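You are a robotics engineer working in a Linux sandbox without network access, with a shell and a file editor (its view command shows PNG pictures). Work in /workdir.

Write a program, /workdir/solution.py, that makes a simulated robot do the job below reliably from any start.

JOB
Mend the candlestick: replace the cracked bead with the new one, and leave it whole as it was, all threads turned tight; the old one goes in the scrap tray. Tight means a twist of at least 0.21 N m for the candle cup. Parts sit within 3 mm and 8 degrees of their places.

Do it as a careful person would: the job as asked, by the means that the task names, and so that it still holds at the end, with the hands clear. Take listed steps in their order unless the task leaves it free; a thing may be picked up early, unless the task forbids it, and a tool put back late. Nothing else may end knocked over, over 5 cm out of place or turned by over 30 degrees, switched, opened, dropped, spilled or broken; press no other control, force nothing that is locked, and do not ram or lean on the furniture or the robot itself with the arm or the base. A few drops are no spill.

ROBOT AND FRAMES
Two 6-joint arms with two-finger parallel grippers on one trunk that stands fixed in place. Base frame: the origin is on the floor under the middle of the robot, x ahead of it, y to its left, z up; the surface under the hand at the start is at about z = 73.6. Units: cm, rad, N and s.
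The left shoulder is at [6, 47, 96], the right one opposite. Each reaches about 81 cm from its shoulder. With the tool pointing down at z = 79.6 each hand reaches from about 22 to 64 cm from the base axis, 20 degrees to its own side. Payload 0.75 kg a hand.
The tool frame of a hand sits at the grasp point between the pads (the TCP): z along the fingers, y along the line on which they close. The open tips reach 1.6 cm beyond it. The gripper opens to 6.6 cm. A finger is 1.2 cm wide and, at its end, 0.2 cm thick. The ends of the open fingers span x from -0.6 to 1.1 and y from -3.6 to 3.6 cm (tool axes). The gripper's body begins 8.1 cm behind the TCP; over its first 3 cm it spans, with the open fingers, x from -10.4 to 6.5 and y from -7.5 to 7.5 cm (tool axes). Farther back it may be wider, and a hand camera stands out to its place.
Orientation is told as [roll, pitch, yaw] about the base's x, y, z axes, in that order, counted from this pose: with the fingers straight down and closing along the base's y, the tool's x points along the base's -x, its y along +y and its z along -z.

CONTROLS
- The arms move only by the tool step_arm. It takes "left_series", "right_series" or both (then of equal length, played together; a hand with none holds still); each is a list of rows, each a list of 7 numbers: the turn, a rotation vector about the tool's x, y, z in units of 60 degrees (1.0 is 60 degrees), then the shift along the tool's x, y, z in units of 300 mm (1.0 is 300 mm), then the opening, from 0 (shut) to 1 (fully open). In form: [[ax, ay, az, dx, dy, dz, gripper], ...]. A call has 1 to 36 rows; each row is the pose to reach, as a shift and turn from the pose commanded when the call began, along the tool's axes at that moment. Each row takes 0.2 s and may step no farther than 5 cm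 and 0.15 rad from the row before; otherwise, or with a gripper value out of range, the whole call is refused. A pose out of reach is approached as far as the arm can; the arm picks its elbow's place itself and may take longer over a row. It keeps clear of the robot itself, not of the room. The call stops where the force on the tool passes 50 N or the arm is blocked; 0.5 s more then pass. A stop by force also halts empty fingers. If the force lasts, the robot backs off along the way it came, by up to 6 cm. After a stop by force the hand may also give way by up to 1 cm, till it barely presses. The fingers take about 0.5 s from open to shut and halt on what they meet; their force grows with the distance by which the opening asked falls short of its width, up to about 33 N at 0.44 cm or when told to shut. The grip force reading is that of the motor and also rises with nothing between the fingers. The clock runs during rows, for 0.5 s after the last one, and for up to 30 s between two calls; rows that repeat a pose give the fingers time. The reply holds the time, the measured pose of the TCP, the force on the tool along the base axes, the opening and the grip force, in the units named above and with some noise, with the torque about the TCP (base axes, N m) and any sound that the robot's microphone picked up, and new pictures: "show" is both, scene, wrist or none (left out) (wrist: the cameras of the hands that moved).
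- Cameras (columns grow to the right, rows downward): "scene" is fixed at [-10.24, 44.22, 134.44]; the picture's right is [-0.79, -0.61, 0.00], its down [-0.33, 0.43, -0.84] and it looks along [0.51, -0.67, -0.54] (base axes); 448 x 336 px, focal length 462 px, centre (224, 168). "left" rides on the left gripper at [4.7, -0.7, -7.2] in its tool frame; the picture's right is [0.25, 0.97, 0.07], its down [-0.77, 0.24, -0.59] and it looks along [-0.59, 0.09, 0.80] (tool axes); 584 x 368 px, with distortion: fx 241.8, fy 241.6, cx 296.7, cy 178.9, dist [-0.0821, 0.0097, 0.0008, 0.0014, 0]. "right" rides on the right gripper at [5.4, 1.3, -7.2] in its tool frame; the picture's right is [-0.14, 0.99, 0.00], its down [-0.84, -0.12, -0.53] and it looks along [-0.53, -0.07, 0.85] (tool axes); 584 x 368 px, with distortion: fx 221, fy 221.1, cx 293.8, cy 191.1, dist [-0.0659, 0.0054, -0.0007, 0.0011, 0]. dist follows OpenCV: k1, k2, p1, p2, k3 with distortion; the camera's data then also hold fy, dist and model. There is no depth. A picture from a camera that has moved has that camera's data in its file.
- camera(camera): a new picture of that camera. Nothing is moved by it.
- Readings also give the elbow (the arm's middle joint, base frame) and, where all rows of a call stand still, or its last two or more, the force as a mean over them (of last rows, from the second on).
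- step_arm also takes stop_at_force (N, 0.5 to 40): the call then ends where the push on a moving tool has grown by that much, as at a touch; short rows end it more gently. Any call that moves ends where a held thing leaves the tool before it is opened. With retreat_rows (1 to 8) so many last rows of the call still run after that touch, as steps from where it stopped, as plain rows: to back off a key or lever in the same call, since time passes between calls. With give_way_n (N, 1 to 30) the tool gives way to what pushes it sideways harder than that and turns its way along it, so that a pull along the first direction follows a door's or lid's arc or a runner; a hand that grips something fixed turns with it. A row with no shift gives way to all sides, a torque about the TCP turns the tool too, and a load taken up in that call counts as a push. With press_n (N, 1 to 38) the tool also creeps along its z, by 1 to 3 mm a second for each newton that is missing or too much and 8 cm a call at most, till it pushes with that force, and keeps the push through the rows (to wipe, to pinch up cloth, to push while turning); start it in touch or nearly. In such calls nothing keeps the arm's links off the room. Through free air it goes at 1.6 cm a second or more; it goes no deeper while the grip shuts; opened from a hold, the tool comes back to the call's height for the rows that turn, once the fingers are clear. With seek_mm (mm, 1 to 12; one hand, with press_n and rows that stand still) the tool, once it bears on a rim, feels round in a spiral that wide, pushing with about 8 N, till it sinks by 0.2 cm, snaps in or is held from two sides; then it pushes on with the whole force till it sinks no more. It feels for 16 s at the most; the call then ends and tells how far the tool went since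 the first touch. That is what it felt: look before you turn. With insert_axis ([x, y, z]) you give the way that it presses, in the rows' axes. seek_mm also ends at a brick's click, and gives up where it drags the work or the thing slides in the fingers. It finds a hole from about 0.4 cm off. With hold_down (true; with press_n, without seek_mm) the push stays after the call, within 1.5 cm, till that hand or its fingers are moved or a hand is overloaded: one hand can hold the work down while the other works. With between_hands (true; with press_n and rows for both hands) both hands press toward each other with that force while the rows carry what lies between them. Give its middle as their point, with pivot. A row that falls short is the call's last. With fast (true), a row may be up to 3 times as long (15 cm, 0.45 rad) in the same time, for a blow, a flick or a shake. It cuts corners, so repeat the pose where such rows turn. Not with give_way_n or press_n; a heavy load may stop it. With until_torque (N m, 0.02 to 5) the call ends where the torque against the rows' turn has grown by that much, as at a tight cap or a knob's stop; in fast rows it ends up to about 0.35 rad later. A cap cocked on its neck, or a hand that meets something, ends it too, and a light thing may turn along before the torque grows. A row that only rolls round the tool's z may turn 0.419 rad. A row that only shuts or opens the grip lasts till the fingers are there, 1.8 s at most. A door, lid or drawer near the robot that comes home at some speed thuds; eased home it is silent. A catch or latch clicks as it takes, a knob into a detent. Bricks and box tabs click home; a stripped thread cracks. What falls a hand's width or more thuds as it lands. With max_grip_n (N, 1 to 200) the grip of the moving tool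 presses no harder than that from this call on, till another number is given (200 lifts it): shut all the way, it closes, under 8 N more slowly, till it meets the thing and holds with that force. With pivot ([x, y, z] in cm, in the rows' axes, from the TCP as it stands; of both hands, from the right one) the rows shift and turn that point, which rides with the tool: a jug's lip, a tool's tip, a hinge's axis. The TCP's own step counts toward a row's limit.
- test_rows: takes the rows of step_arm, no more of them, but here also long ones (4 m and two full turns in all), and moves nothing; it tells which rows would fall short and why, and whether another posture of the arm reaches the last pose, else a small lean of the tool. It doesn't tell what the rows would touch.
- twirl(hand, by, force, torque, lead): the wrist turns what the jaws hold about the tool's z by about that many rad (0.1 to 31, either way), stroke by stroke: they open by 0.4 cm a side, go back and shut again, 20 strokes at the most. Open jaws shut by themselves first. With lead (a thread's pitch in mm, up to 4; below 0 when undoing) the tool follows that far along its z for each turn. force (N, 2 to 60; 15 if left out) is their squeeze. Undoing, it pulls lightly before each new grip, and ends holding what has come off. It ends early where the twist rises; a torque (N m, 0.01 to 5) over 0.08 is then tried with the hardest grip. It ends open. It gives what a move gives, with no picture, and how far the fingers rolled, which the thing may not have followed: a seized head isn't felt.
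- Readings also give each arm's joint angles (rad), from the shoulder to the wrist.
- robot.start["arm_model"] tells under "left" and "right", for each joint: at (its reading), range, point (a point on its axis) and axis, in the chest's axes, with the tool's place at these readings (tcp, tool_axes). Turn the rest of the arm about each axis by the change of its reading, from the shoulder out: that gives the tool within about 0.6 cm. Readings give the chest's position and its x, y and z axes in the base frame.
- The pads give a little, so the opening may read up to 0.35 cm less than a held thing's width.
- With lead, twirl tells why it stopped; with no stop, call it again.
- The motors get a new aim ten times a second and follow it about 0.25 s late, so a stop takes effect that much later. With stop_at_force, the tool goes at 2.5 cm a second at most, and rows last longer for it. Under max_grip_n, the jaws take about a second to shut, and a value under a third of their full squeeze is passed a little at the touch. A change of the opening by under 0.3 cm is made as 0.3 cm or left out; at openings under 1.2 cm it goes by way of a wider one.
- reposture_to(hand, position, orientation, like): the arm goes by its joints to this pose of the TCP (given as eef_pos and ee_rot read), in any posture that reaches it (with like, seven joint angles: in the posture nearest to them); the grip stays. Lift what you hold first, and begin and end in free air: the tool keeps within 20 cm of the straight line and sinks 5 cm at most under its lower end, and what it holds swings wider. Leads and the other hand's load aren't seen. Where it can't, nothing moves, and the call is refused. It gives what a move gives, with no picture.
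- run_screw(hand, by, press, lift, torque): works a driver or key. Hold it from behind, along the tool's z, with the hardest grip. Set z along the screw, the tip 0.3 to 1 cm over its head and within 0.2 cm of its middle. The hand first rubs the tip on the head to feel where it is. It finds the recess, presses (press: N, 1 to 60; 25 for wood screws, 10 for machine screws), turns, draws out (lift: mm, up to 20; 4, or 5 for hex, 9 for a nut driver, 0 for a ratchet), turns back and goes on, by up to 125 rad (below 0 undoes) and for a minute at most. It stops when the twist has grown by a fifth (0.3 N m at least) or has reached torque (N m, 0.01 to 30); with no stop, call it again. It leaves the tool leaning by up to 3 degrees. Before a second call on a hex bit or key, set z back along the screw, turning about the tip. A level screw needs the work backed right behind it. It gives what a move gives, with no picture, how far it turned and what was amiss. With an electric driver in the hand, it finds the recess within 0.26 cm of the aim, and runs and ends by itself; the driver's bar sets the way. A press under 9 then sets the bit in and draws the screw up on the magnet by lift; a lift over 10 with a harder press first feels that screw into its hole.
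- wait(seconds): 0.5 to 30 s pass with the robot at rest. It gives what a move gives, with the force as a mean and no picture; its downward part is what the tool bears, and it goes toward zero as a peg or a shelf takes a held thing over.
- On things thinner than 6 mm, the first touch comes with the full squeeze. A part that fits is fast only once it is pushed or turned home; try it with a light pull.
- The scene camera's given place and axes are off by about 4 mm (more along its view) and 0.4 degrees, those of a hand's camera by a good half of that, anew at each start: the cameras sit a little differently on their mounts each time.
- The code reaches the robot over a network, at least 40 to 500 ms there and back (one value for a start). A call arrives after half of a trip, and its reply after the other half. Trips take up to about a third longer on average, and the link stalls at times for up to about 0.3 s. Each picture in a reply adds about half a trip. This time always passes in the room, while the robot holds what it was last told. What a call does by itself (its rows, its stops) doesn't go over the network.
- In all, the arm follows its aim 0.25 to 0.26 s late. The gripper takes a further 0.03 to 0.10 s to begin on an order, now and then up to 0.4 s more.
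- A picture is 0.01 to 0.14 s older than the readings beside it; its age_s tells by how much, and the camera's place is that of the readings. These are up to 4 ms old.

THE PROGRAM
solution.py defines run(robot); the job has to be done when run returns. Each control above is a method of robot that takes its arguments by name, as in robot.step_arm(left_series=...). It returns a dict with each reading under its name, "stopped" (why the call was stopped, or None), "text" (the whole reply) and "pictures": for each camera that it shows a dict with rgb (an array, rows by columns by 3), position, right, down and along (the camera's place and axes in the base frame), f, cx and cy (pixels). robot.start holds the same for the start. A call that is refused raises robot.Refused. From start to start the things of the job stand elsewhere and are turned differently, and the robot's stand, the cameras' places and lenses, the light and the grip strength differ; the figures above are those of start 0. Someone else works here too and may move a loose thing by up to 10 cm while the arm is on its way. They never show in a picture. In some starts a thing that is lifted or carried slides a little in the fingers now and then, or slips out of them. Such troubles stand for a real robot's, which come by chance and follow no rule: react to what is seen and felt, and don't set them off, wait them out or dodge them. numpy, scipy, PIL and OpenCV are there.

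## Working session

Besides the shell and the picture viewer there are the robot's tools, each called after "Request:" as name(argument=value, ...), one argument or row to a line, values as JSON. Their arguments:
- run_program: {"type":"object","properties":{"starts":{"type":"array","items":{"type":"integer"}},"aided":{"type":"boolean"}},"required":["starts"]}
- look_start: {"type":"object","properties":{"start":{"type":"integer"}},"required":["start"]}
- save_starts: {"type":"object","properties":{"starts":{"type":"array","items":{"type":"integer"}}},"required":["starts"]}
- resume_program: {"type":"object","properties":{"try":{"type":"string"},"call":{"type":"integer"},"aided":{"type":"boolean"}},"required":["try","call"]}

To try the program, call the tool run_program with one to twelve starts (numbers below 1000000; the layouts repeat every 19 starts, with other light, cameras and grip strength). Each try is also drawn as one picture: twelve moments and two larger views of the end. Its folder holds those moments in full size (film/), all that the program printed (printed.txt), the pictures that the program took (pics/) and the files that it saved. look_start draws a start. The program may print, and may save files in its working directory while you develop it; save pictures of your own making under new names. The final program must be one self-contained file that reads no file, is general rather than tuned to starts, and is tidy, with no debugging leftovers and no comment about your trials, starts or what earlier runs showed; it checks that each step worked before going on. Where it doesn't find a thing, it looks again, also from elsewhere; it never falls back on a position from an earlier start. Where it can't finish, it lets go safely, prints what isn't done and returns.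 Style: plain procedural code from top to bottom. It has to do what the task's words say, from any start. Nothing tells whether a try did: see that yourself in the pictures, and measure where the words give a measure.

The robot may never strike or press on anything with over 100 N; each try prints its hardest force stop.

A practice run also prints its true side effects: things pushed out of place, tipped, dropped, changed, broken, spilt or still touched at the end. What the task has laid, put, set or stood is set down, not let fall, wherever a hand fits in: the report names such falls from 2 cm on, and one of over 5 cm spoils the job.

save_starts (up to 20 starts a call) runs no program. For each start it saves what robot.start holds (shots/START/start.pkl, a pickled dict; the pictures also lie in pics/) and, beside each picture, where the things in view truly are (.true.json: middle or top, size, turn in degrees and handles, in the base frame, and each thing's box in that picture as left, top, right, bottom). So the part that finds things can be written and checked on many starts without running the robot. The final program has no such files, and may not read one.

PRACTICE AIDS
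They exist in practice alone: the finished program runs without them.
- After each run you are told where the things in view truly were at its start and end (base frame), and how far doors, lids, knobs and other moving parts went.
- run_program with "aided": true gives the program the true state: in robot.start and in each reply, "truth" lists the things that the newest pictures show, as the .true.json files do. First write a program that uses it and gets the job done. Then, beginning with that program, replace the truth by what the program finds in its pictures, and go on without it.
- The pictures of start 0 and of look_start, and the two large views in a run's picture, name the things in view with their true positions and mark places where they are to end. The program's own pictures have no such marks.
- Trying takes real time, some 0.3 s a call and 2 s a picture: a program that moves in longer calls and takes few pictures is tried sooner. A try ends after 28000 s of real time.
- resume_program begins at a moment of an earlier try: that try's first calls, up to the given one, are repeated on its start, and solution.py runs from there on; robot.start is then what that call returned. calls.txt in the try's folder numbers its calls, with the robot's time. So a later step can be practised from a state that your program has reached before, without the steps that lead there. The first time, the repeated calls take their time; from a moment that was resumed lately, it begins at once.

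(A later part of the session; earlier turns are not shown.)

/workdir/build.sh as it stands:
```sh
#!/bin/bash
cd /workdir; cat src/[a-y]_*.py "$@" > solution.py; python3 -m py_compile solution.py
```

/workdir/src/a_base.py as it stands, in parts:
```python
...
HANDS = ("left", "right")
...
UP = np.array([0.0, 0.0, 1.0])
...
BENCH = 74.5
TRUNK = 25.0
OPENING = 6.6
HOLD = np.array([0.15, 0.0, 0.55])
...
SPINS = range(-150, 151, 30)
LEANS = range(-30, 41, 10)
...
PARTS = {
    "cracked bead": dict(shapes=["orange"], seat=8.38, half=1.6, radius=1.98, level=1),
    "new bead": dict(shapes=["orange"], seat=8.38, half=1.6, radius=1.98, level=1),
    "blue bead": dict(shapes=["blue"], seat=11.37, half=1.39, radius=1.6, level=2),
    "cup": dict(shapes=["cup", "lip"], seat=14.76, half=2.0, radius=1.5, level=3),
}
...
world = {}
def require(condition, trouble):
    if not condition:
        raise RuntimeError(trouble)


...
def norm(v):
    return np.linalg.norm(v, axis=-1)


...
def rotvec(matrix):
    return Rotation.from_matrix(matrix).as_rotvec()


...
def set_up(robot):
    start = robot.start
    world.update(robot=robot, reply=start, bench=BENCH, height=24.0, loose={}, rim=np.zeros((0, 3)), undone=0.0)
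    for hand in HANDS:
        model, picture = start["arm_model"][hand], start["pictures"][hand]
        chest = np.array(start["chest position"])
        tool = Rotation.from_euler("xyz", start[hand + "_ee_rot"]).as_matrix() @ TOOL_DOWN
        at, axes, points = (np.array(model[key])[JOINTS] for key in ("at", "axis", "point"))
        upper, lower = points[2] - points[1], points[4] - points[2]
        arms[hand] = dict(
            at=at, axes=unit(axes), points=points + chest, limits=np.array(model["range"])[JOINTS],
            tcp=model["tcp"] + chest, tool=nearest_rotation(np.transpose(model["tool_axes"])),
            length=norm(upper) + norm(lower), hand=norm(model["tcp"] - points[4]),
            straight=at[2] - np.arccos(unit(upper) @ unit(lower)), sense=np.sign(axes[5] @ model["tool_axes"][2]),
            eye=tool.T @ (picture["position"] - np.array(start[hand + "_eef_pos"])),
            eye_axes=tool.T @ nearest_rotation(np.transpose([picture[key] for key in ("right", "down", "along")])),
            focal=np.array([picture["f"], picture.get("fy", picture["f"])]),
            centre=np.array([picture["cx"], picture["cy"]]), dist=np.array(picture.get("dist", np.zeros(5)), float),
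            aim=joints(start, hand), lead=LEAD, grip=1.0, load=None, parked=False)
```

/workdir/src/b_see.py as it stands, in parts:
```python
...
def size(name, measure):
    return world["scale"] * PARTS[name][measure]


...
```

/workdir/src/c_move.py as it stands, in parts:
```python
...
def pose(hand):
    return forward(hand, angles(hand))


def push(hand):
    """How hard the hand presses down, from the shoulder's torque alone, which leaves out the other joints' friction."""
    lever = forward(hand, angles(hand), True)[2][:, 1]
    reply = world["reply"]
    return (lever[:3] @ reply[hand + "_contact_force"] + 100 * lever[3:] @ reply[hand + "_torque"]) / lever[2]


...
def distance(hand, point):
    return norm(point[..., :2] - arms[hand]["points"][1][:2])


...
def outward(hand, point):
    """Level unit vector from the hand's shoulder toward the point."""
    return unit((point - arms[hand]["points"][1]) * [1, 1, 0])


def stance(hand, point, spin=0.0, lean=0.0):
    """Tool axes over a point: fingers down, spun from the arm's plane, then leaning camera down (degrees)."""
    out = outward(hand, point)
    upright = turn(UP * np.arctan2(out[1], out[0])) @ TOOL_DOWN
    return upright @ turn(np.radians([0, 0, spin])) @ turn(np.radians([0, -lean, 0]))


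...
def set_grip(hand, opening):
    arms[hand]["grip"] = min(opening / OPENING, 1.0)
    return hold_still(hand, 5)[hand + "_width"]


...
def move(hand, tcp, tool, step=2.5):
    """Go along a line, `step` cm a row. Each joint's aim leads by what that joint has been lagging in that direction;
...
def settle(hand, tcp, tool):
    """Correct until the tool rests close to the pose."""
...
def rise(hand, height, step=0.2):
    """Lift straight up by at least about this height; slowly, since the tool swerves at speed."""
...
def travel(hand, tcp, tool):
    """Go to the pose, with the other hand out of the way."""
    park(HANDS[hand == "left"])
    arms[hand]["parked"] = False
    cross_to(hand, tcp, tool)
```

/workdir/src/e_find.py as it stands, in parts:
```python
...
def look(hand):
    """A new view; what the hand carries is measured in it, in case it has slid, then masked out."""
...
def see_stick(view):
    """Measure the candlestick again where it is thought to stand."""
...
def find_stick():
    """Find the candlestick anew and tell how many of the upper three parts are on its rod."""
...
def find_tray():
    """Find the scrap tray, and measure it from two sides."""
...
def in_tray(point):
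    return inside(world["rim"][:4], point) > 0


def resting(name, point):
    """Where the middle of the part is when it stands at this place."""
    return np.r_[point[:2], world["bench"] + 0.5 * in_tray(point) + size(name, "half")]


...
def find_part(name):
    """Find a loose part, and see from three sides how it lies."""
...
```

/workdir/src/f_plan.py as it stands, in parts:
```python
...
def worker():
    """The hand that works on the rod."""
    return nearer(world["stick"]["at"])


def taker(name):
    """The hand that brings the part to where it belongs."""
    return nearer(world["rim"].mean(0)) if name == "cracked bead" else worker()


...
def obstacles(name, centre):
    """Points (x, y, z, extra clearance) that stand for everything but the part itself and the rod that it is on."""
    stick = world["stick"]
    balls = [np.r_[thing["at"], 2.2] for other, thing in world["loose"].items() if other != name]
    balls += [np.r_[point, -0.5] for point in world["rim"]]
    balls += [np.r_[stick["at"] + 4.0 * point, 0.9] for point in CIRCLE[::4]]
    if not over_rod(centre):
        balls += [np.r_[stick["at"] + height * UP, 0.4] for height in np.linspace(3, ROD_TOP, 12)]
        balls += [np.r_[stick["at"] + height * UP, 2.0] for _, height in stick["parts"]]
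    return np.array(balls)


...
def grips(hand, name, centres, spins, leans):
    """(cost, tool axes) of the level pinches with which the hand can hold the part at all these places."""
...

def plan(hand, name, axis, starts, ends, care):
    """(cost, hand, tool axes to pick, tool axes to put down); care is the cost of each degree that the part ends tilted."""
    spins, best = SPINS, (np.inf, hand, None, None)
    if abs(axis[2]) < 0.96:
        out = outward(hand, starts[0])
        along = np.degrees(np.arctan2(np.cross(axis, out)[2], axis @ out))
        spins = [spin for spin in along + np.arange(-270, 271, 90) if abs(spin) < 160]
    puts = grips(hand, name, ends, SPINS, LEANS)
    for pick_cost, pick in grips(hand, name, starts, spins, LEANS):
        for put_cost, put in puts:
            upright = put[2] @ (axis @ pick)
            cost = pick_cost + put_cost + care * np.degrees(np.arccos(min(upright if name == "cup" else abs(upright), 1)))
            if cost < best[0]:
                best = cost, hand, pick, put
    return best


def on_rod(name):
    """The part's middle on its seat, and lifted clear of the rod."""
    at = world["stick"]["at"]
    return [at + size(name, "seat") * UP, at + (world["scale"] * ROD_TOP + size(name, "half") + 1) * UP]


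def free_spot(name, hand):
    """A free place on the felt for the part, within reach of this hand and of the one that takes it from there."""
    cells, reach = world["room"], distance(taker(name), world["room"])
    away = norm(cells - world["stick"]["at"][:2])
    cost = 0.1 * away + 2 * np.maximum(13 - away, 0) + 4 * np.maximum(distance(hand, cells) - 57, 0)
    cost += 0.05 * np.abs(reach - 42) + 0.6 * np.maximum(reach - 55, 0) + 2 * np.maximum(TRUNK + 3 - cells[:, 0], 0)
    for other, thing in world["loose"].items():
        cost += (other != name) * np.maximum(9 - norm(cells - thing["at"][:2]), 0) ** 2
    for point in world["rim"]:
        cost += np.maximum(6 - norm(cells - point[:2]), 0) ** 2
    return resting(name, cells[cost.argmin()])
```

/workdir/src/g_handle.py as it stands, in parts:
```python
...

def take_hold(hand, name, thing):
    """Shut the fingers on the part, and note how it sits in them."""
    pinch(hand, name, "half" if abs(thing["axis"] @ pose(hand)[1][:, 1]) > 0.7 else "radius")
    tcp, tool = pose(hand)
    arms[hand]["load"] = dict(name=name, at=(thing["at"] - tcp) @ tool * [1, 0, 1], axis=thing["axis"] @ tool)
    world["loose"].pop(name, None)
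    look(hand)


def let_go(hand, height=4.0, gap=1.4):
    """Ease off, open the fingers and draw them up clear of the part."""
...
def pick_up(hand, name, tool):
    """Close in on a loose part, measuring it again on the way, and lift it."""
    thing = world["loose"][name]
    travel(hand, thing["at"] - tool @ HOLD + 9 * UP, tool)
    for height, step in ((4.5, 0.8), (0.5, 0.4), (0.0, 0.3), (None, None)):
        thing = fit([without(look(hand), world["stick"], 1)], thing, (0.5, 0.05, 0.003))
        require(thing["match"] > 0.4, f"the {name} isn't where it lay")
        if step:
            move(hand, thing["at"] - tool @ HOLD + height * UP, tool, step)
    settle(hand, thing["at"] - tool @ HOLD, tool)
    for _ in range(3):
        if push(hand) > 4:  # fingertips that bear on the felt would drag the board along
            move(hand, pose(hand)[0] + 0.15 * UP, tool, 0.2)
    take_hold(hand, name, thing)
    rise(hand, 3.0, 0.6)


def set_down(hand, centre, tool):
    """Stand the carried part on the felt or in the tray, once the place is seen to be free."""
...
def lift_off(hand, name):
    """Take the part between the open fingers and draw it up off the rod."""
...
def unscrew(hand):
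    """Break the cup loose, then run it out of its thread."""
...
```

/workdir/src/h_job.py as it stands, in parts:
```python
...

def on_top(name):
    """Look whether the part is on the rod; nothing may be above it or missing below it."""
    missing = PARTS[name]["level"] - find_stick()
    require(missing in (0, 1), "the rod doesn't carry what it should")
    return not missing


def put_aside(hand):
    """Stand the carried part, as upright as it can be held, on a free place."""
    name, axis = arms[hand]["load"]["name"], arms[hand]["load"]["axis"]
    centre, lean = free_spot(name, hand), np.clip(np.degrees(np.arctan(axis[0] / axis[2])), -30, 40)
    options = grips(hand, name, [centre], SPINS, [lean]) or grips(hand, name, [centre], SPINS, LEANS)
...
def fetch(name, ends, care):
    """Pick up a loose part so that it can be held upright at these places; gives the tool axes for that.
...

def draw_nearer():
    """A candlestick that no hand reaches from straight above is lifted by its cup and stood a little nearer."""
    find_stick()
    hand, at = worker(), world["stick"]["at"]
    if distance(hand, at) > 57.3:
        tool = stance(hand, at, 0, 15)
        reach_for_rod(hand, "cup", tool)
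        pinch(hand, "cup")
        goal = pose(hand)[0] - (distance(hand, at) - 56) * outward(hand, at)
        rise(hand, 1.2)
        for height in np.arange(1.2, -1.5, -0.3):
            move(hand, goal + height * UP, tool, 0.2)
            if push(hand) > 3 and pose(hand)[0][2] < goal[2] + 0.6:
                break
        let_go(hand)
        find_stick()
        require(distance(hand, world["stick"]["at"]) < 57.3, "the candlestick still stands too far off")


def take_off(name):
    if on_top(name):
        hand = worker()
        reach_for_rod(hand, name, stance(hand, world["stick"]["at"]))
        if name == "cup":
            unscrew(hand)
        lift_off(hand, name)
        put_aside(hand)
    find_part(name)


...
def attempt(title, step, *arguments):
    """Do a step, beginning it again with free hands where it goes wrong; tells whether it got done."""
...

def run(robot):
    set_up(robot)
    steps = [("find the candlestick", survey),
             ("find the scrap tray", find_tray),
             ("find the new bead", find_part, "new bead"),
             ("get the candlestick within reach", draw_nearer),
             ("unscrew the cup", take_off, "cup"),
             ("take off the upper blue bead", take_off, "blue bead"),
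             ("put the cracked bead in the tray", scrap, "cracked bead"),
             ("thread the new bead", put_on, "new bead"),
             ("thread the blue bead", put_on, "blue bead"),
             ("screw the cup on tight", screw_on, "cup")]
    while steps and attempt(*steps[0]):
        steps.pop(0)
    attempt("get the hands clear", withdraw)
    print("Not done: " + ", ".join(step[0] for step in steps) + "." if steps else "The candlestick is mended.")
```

```bash
cd /workdir && cp -r src old/src3 && python3 - <<'E'
from tmp.ed import *
sub('a_base.py','TRUNK = 25.0\n','TRUNK = 26.5\nREACH = 57.3\n')
sub('a_base.py','''height=24.0, loose={}, rim=np.zeros((0, 3)), undone=0.0)''','''height=24.0, undone=0.0,
                 loose={}, rim=np.zeros((0, 3)), tried=[])''')
sub('f_plan.py','TRUNK + 3 -','TRUNK + 2 -')
sub('f_plan.py','distance(hand, cells) - 57, 0)','distance(hand, cells) - REACH, 0)')
sub('f_plan.py','np.r_[point, -0.5] for','np.r_[point, -0.5 if in_tray(centre) else 0.2] for')
fn('f_plan.py','plan','''
def plan(hand, name, axis, starts, ends, care):
    """(cost, hand, tool axes to pick, tool axes to put down); care is the cost of a degree of tilt at the end."""
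    spins, best = SPINS, (np.inf, hand, None, None)
    if abs(axis[2]) < 0.96:
        out = outward(hand, starts[0])
        along = np.degrees(np.arctan2(np.cross(axis, out)[2], axis @ out))
        spins = [spin for spin in along + np.arange(-270, 271, 90) if abs(spin) < 160]
    puts = grips(hand, name, ends, SPINS, LEANS)
    for pick_cost, pick in grips(hand, name, starts, spins, LEANS):
        pick_cost += 15 * sum(norm(rotvec(pick @ failed.T)) < 0.15 for failed in world["tried"])
        for put_cost, put in puts:
            upright = np.clip(put[2] @ (axis @ pick), -1, 1)
            cost = pick_cost + put_cost + care * np.degrees(np.arccos(upright if name == "cup" else abs(upright)))
            if cost < best[0]:
                best = cost, hand, pick, put
    return best
''')
sub('g_handle.py','''    thing = world["loose"][name]
''','''    thing = world["loose"][name]
    world["tried"].append(tool)
''')
sub('g_handle.py','''    take_hold(hand, name, thing)
    rise(hand, 3.0, 0.6)''','''    take_hold(hand, name, thing)
    world["tried"].clear()
    rise(hand, 3.0, 0.6)''')
fn('g_handle.py','reach_for_rod','''
def reach_for_rod(hand, seat, tool):
    """Bring the open fingers down round the rod, to this height over the board."""
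    travel(hand, world["stick"]["at"] + (world["height"] - 1) * UP, tool)
    for height in (seat + 4.0, seat + 0.5):
        move(hand, see_stick(look(hand)) + height * UP - tool @ HOLD, tool, 0.5)
    settle(hand, see_stick(look(hand)) + seat * UP - tool @ HOLD, tool)


def draw_nearer(hand, whole):
    """Lift the candlestick by its cup or by the rod's tip, and stand it where the hand reaches it from above."""
    require(not whole or world["undone"] < 20, "the candlestick stands too far off, with its cup loose")
    at = world["stick"]["at"]
    tool = stance(hand, at, 0, 18)
    reach_for_rod(hand, size("cup", "seat") - (0 if whole else 0.55), tool)
    require(set_grip(hand, 0) > (2.0 if whole else 0.1), "the fingers didn't close on the candlestick")
    goal = pose(hand)[0] - (distance(hand, at) - REACH + 1.3) * outward(hand, at)
    rise(hand, 1.2)
    for height in np.arange(1.2, -1.5, -0.3):
        move(hand, goal + height * UP, tool, 0.2)
        if push(hand) > 3 and pose(hand)[0][2] < goal[2] + 0.6:
            break
    let_go(hand)
''')
fn('h_job.py','draw_nearer','')
fn('h_job.py','on_top','''
def on_top(name):
    """Look whether the part is on the rod; nothing may be above it or missing below it."""
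    count = find_stick()
    if distance(worker(), world["stick"]["at"]) > REACH + 0.5 * (world["undone"] != 0):
        draw_nearer(worker(), count == 3)
        count = find_stick()
        require(distance(worker(), world["stick"]["at"]) < REACH, "the candlestick still stands too far off")
    require(PARTS[name]["level"] - count in (0, 1), "the rod doesn't carry what it should")
    return count == PARTS[name]["level"]
''')
s=open('src/h_job.py').read().replace('reach_for_rod(hand, name,','reach_for_rod(hand, size(name, "seat"),');open('src/h_job.py','w').write(s)
fn('h_job.py','take_off','''
def take_off(name):
    if on_top(name):
        hand = worker()
        reach_for_rod(hand, size(name, "seat"), stance(hand, world["stick"]["at"]))
        if name == "cup":
            unscrew(hand)
        lift_off(hand, name)
        put_aside(hand)
''')
fn('h_job.py','scrap','''
def take_out(name):
    """Take the part off the rod: straight to the tray where one hand reaches both, else onto the felt."""
    if on_top(name):
        centre = resting(name, world["rim"].mean(0))
        cost, hand, pick, put = min(plan(hand, name, UP, on_rod(name), [centre], 0.3) for hand in HANDS)
        if cost < (15 if distance(taker(name), free_spot(name, worker())) < 60 else 60):
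            reach_for_rod(hand, size(name, "seat"), pick)
            lift_off(hand, name)
            set_down(hand, centre, put)
        else:
            take_off(name)


def scrap(name):
    """See that the loose part lies in the tray, and bring it there if it doesn't."""
    for _ in range(3):
        centre = resting(name, find_tray())
        if in_tray(find_part(name)["at"]):
            return
        set_down(taker(name), centre, fetch(name, [centre], 0.15))
    raise RuntimeError(f"the {name} isn't in the tray")
''')
fn('h_job.py','run','''
def run(robot):
    set_up(robot)
    steps = [("find the candlestick", survey),
             ("find the scrap tray", find_tray),
             ("find the new bead", find_part, "new bead"),
             ("unscrew the cup", take_off, "cup"),
             ("see the cup on the bench", find_part, "cup"),
             ("take off the upper blue bead", take_off, "blue bead"),
             ("see the blue bead on the bench", find_part, "blue bead"),
             ("take off the cracked bead", take_out, "cracked bead"),
             ("put the cracked bead in the tray", scrap, "cracked bead"),
             ("thread the new bead", put_on, "new bead"),
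             ("thread the blue bead", put_on, "blue bead"),
             ("screw the cup on tight", screw_on, "cup")]
    left_over, stuck = [], False
    for title, step, *arguments in steps:
        if stuck or not attempt(title, step, *arguments):
            left_over.append(title)
            stuck = stuck or step is not scrap
    if not attempt("get the hands clear", withdraw):
        left_over.append("get the hands clear")
    print(f"Not done: {', '.join(left_over)}." if left_over else "The candlestick is mended.")
''')
s=open('src/h_job.py').read().rstrip('\n')+'\n';open('src/h_job.py','w').write(s)
E
cat > exp/g1.py <<'E'


def trial(robot):
    global REACH
    set_up(robot)
    for s in [("s",survey),("t",find_tray),("n",find_part,"new bead"),("c",take_off,"cup")]: attempt(*s)
    find_stick();REACH=distance(worker(),world['stick']['at'])-1.0
    print(world['stick']['at']);print(attempt("x",on_top,"cup"));print(world['stick']['at'])
    attempt("w",withdraw)
E
./build.sh exp/log.py exp/g1.py
```

```text
(no output)
```

Request:
run_program(
  starts=[47,56],
  aided=true,
)

```text
start 47: the program ran to its end; ended at 364 s after 169 calls; force stops 0; side effects: none; picture: runs/021_start47/film.png
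truly, at the start (base frame, cm): candlestick foot middle [47.6, 8.5, 82.2], turned -27.0 degrees; brass spacer middle [47.6, 8.5, 78.9], turned -27.0 degrees; large blue bead middle [47.6, 8.5, 80.7], turned -27.0 degrees; new bead middle [40.1, 16.0, 77.2], turned -58.0 degrees; large blue bead middle [47.6, 8.5, 86.4], turned -27.0 degrees; candle cup middle [47.6, 8.5, 89.6], turned -27.0 degrees; cracked bead middle [47.6, 8.5, 83.6], turned -27.0 degrees; scrap tray top [52.1, -6.9, 76.0], turned 48.0 degrees; label middle [28.4, 29.8, 79.8], turned -50.0 degrees; label feeder middle [33.2, 33.8, 79.7], turned -50.0 degrees; repair board middle [46.9, 3.1, 75.2], turned -54.0 degrees; scrap tray middle [52.1, -6.9, 76.9], turned 48.0 degrees; mailer right inner wall middle [26.1, 39.4, 74.9], turned to -0.0 degrees (shut 90.0, open 0.0); mailer right front ear middle [16.6, 36.1, 74.9], turned to -0.0 degrees (shut 90.0, open 0.0); mailer right wall top middle [23.6, 40.8, 74.9], turned to -0.0 degrees (shut 90.0, open 0.0); mailer right outer wall middle [21.1, 42.3, 74.9], turned to -0.0 degrees (shut 90.0, open 0.0)
truly, at the end (base frame, cm): candlestick foot middle [46.5, 9.4, 82.2], turned -26.0 degrees; brass spacer middle [46.5, 9.5, 78.9], turned -25.0 degrees; large blue bead middle [46.5, 9.3, 80.7], turned -25.0 degrees; new bead middle [40.1, 16.0, 77.2], turned -58.0 degrees; large blue bead middle [46.4, 9.5, 86.4], turned -22.0 degrees; candle cup middle [34.4, 8.8, 77.5], turned -26.0 degrees; cracked bead middle [46.5, 9.5, 83.6], turned -25.0 degrees; scrap tray top [52.1, -6.9, 76.0], turned 48.0 degrees; label feeder middle [33.2, 33.8, 79.7], turned -50.0 degrees; label middle [28.4, 29.8, 79.8], turned -50.0 degrees; mailer right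 inner wall middle [26.1, 39.4, 74.9], turned to -0.0 degrees (shut 90.0, open 0.0); mailer right wall top middle [23.6, 40.8, 74.9], turned to -0.0 degrees (shut 90.0, open 0.0); mailer right back ear middle [24.3, 49.3, 74.9], turned to 0.0 degrees (shut 90.0, open 0.0); mailer right outer wall middle [21.1, 42.3, 74.9], turned to -0.0 degrees (shut 90.0, open 0.0); mailer right lid wing middle [27.7, 56.6, 74.9], turned to 0.0 degrees (shut 90.0, open 0.0); mailer right front ear middle [16.6, 36.1, 74.9], turned to -0.0 degrees (shut 90.0, open 0.0)
truly, parts that move: mailer right inner wall turns from 90 (shut) to 0 (open) degrees: -0 at the start, -0 to -0 on the way, -0 at the end; mailer right front ear turns from 90 (shut) to 0 (open) degrees: -0 at the start, -0 to -0 on the way, -0 at the end; mailer right wall top turns from 90 (shut) to 0 (open) degrees: -0 at the start, -0 to -0 on the way, -0 at the end; mailer right outer wall turns from 90 (shut) to 0 (open) degrees: -0 at the start, -0 to -0 on the way, -0 at the end; mailer right back ear turns from 90 (shut) to 0 (open) degrees: 0 at the start, 0 to 0 on the way, 0 at the end; mailer right lid wing turns from 90 (shut) to 0 (open) degrees: 0 at the start, 0 to 0 on the way, 0 at the end
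[47.71  8.8  75.64]
True
[46.56  9.71 75.63]
real 363 cpu 7

start 56: the program ran to its end; ended at 389 s after 173 calls; force stops 0; side effects: none; picture: runs/021_start56/film.png
truly, at the start (base frame, cm): candlestick foot middle [37.4, -9.7, 80.5], turned -101.0 degrees; brass spacer middle [37.4, -9.7, 77.2], turned -101.0 degrees; large blue bead middle [37.4, -9.7, 79.0], turned -101.0 degrees; new bead middle [37.9, 0.6, 75.4], turned -106.0 degrees; large blue bead middle [37.4, -9.7, 84.7], turned -101.0 degrees; candle cup middle [37.4, -9.7, 87.8], turned -101.0 degrees; cracked bead middle [37.4, -9.7, 81.8], turned -101.0 degrees; scrap tray top [40.8, -29.5, 74.4], turned -8.0 degrees; label middle [39.6, 20.2, 78.1], turned -91.0 degrees; repair board middle [37.7, -15.8, 73.5], turned -88.0 degrees; label feeder middle [45.8, 20.1, 78.0], turned -91.0 degrees; candlestick leaflet middle [66.3, -0.7, 86.4], turned -84.0 degrees; mailer right inner wall middle [35.2, 28.4, 73.2], turned to -0.0 degrees (shut 90.0, open 0.0); scrap tray middle [40.8, -29.5, 75.3], turned -8.0 degrees; mailer right wall top middle [35.3, 31.3, 73.2], turned to -0.0 degrees (shut 90.0, open 0.0); mailer right outer wall middle [35.4, 34.2, 73.2], turned to -0.0 degrees (shut 90.0, open 0.0)
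truly, at the end (base frame, cm): candlestick foot middle [37.0, -10.4, 80.5], turned -94.0 degrees; brass spacer middle [37.1, -10.4, 77.2], turned -94.0 degrees; large blue bead middle [37.0, -10.4, 79.0], turned -91.0 degrees; new bead middle [37.9, 0.7, 75.4], turned -106.0 degrees; large blue bead middle [37.1, -10.4, 84.7], turned -106.0 degrees; candle cup middle [31.5, -21.0, 75.8], turned -126.0 degrees; cracked bead middle [37.0, -10.4, 81.8], turned -89.0 degrees; scrap tray top [40.9, -29.5, 74.4], turned -8.0 degrees; mailer middle [35.8, 45.5, 73.2], turned -92.0 degrees; mailer back wall middle [43.6, 45.2, 73.2], turned to -0.0 degrees (shut 90.0, open 0.0); scrap tray middle [40.9, -29.5, 75.3], turned -8.0 degrees; mailer right back ear middle [43.1, 34.7, 73.2], turned to 0.0 degrees (shut 90.0, open 0.0); mailer front wall middle [28.1, 45.8, 73.2], turned to 0.0 degrees (shut 90.0, open 0.0); mailer lid middle [51.3, 45.0, 73.2], turned to -0.0 degrees (shut 90.0, open 0.0); mailer right inner wall middle [35.2, 28.4, 73.2], turned to -0.0 degrees (shut 90.0, open 0.0); mailer left outer wall middle [36.2, 56.8, 73.2], turned to -0.0 degrees (shut 90.0, open 0.0)
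truly, parts that move: mailer right inner wall turns from 90 (shut) to 0 (open) degrees: -0 at the start, -0 to -0 on the way, -0 at the end; mailer right wall top turns from 90 (shut) to 0 (open) degrees: -0 at the start, -0 to -0 on the way, -0 at the end; mailer right outer wall turns from 90 (shut) to 0 (open) degrees: -0 at the start, -0 to -0 on the way, -0 at the end; mailer right front ear turns from 90 (shut) to 0 (open) degrees: -0 at the start, -0 to -0 on the way, -0 at the end; mailer back wall turns from 90 (shut) to 0 (open) degrees: -0 at the start, -0 to -0 on the way, -0 at the end; mailer right back ear turns from 90 (shut) to 0 (open) degrees: 0 at the start, 0 to 0 on the way, 0 at the end; mailer front wall turns from 90 (shut) to 0 (open) degrees: 0 at the start, 0 to 0 on the way, 0 at the end; mailer lid turns from 90 (shut) to 0 (open) degrees: -0 at the start, -0 to -0 on the way, -0 at the end
[38.21 -9.42 74.17]
True
[ 37.36 -10.19  74.19]
real 366 cpu 7
```

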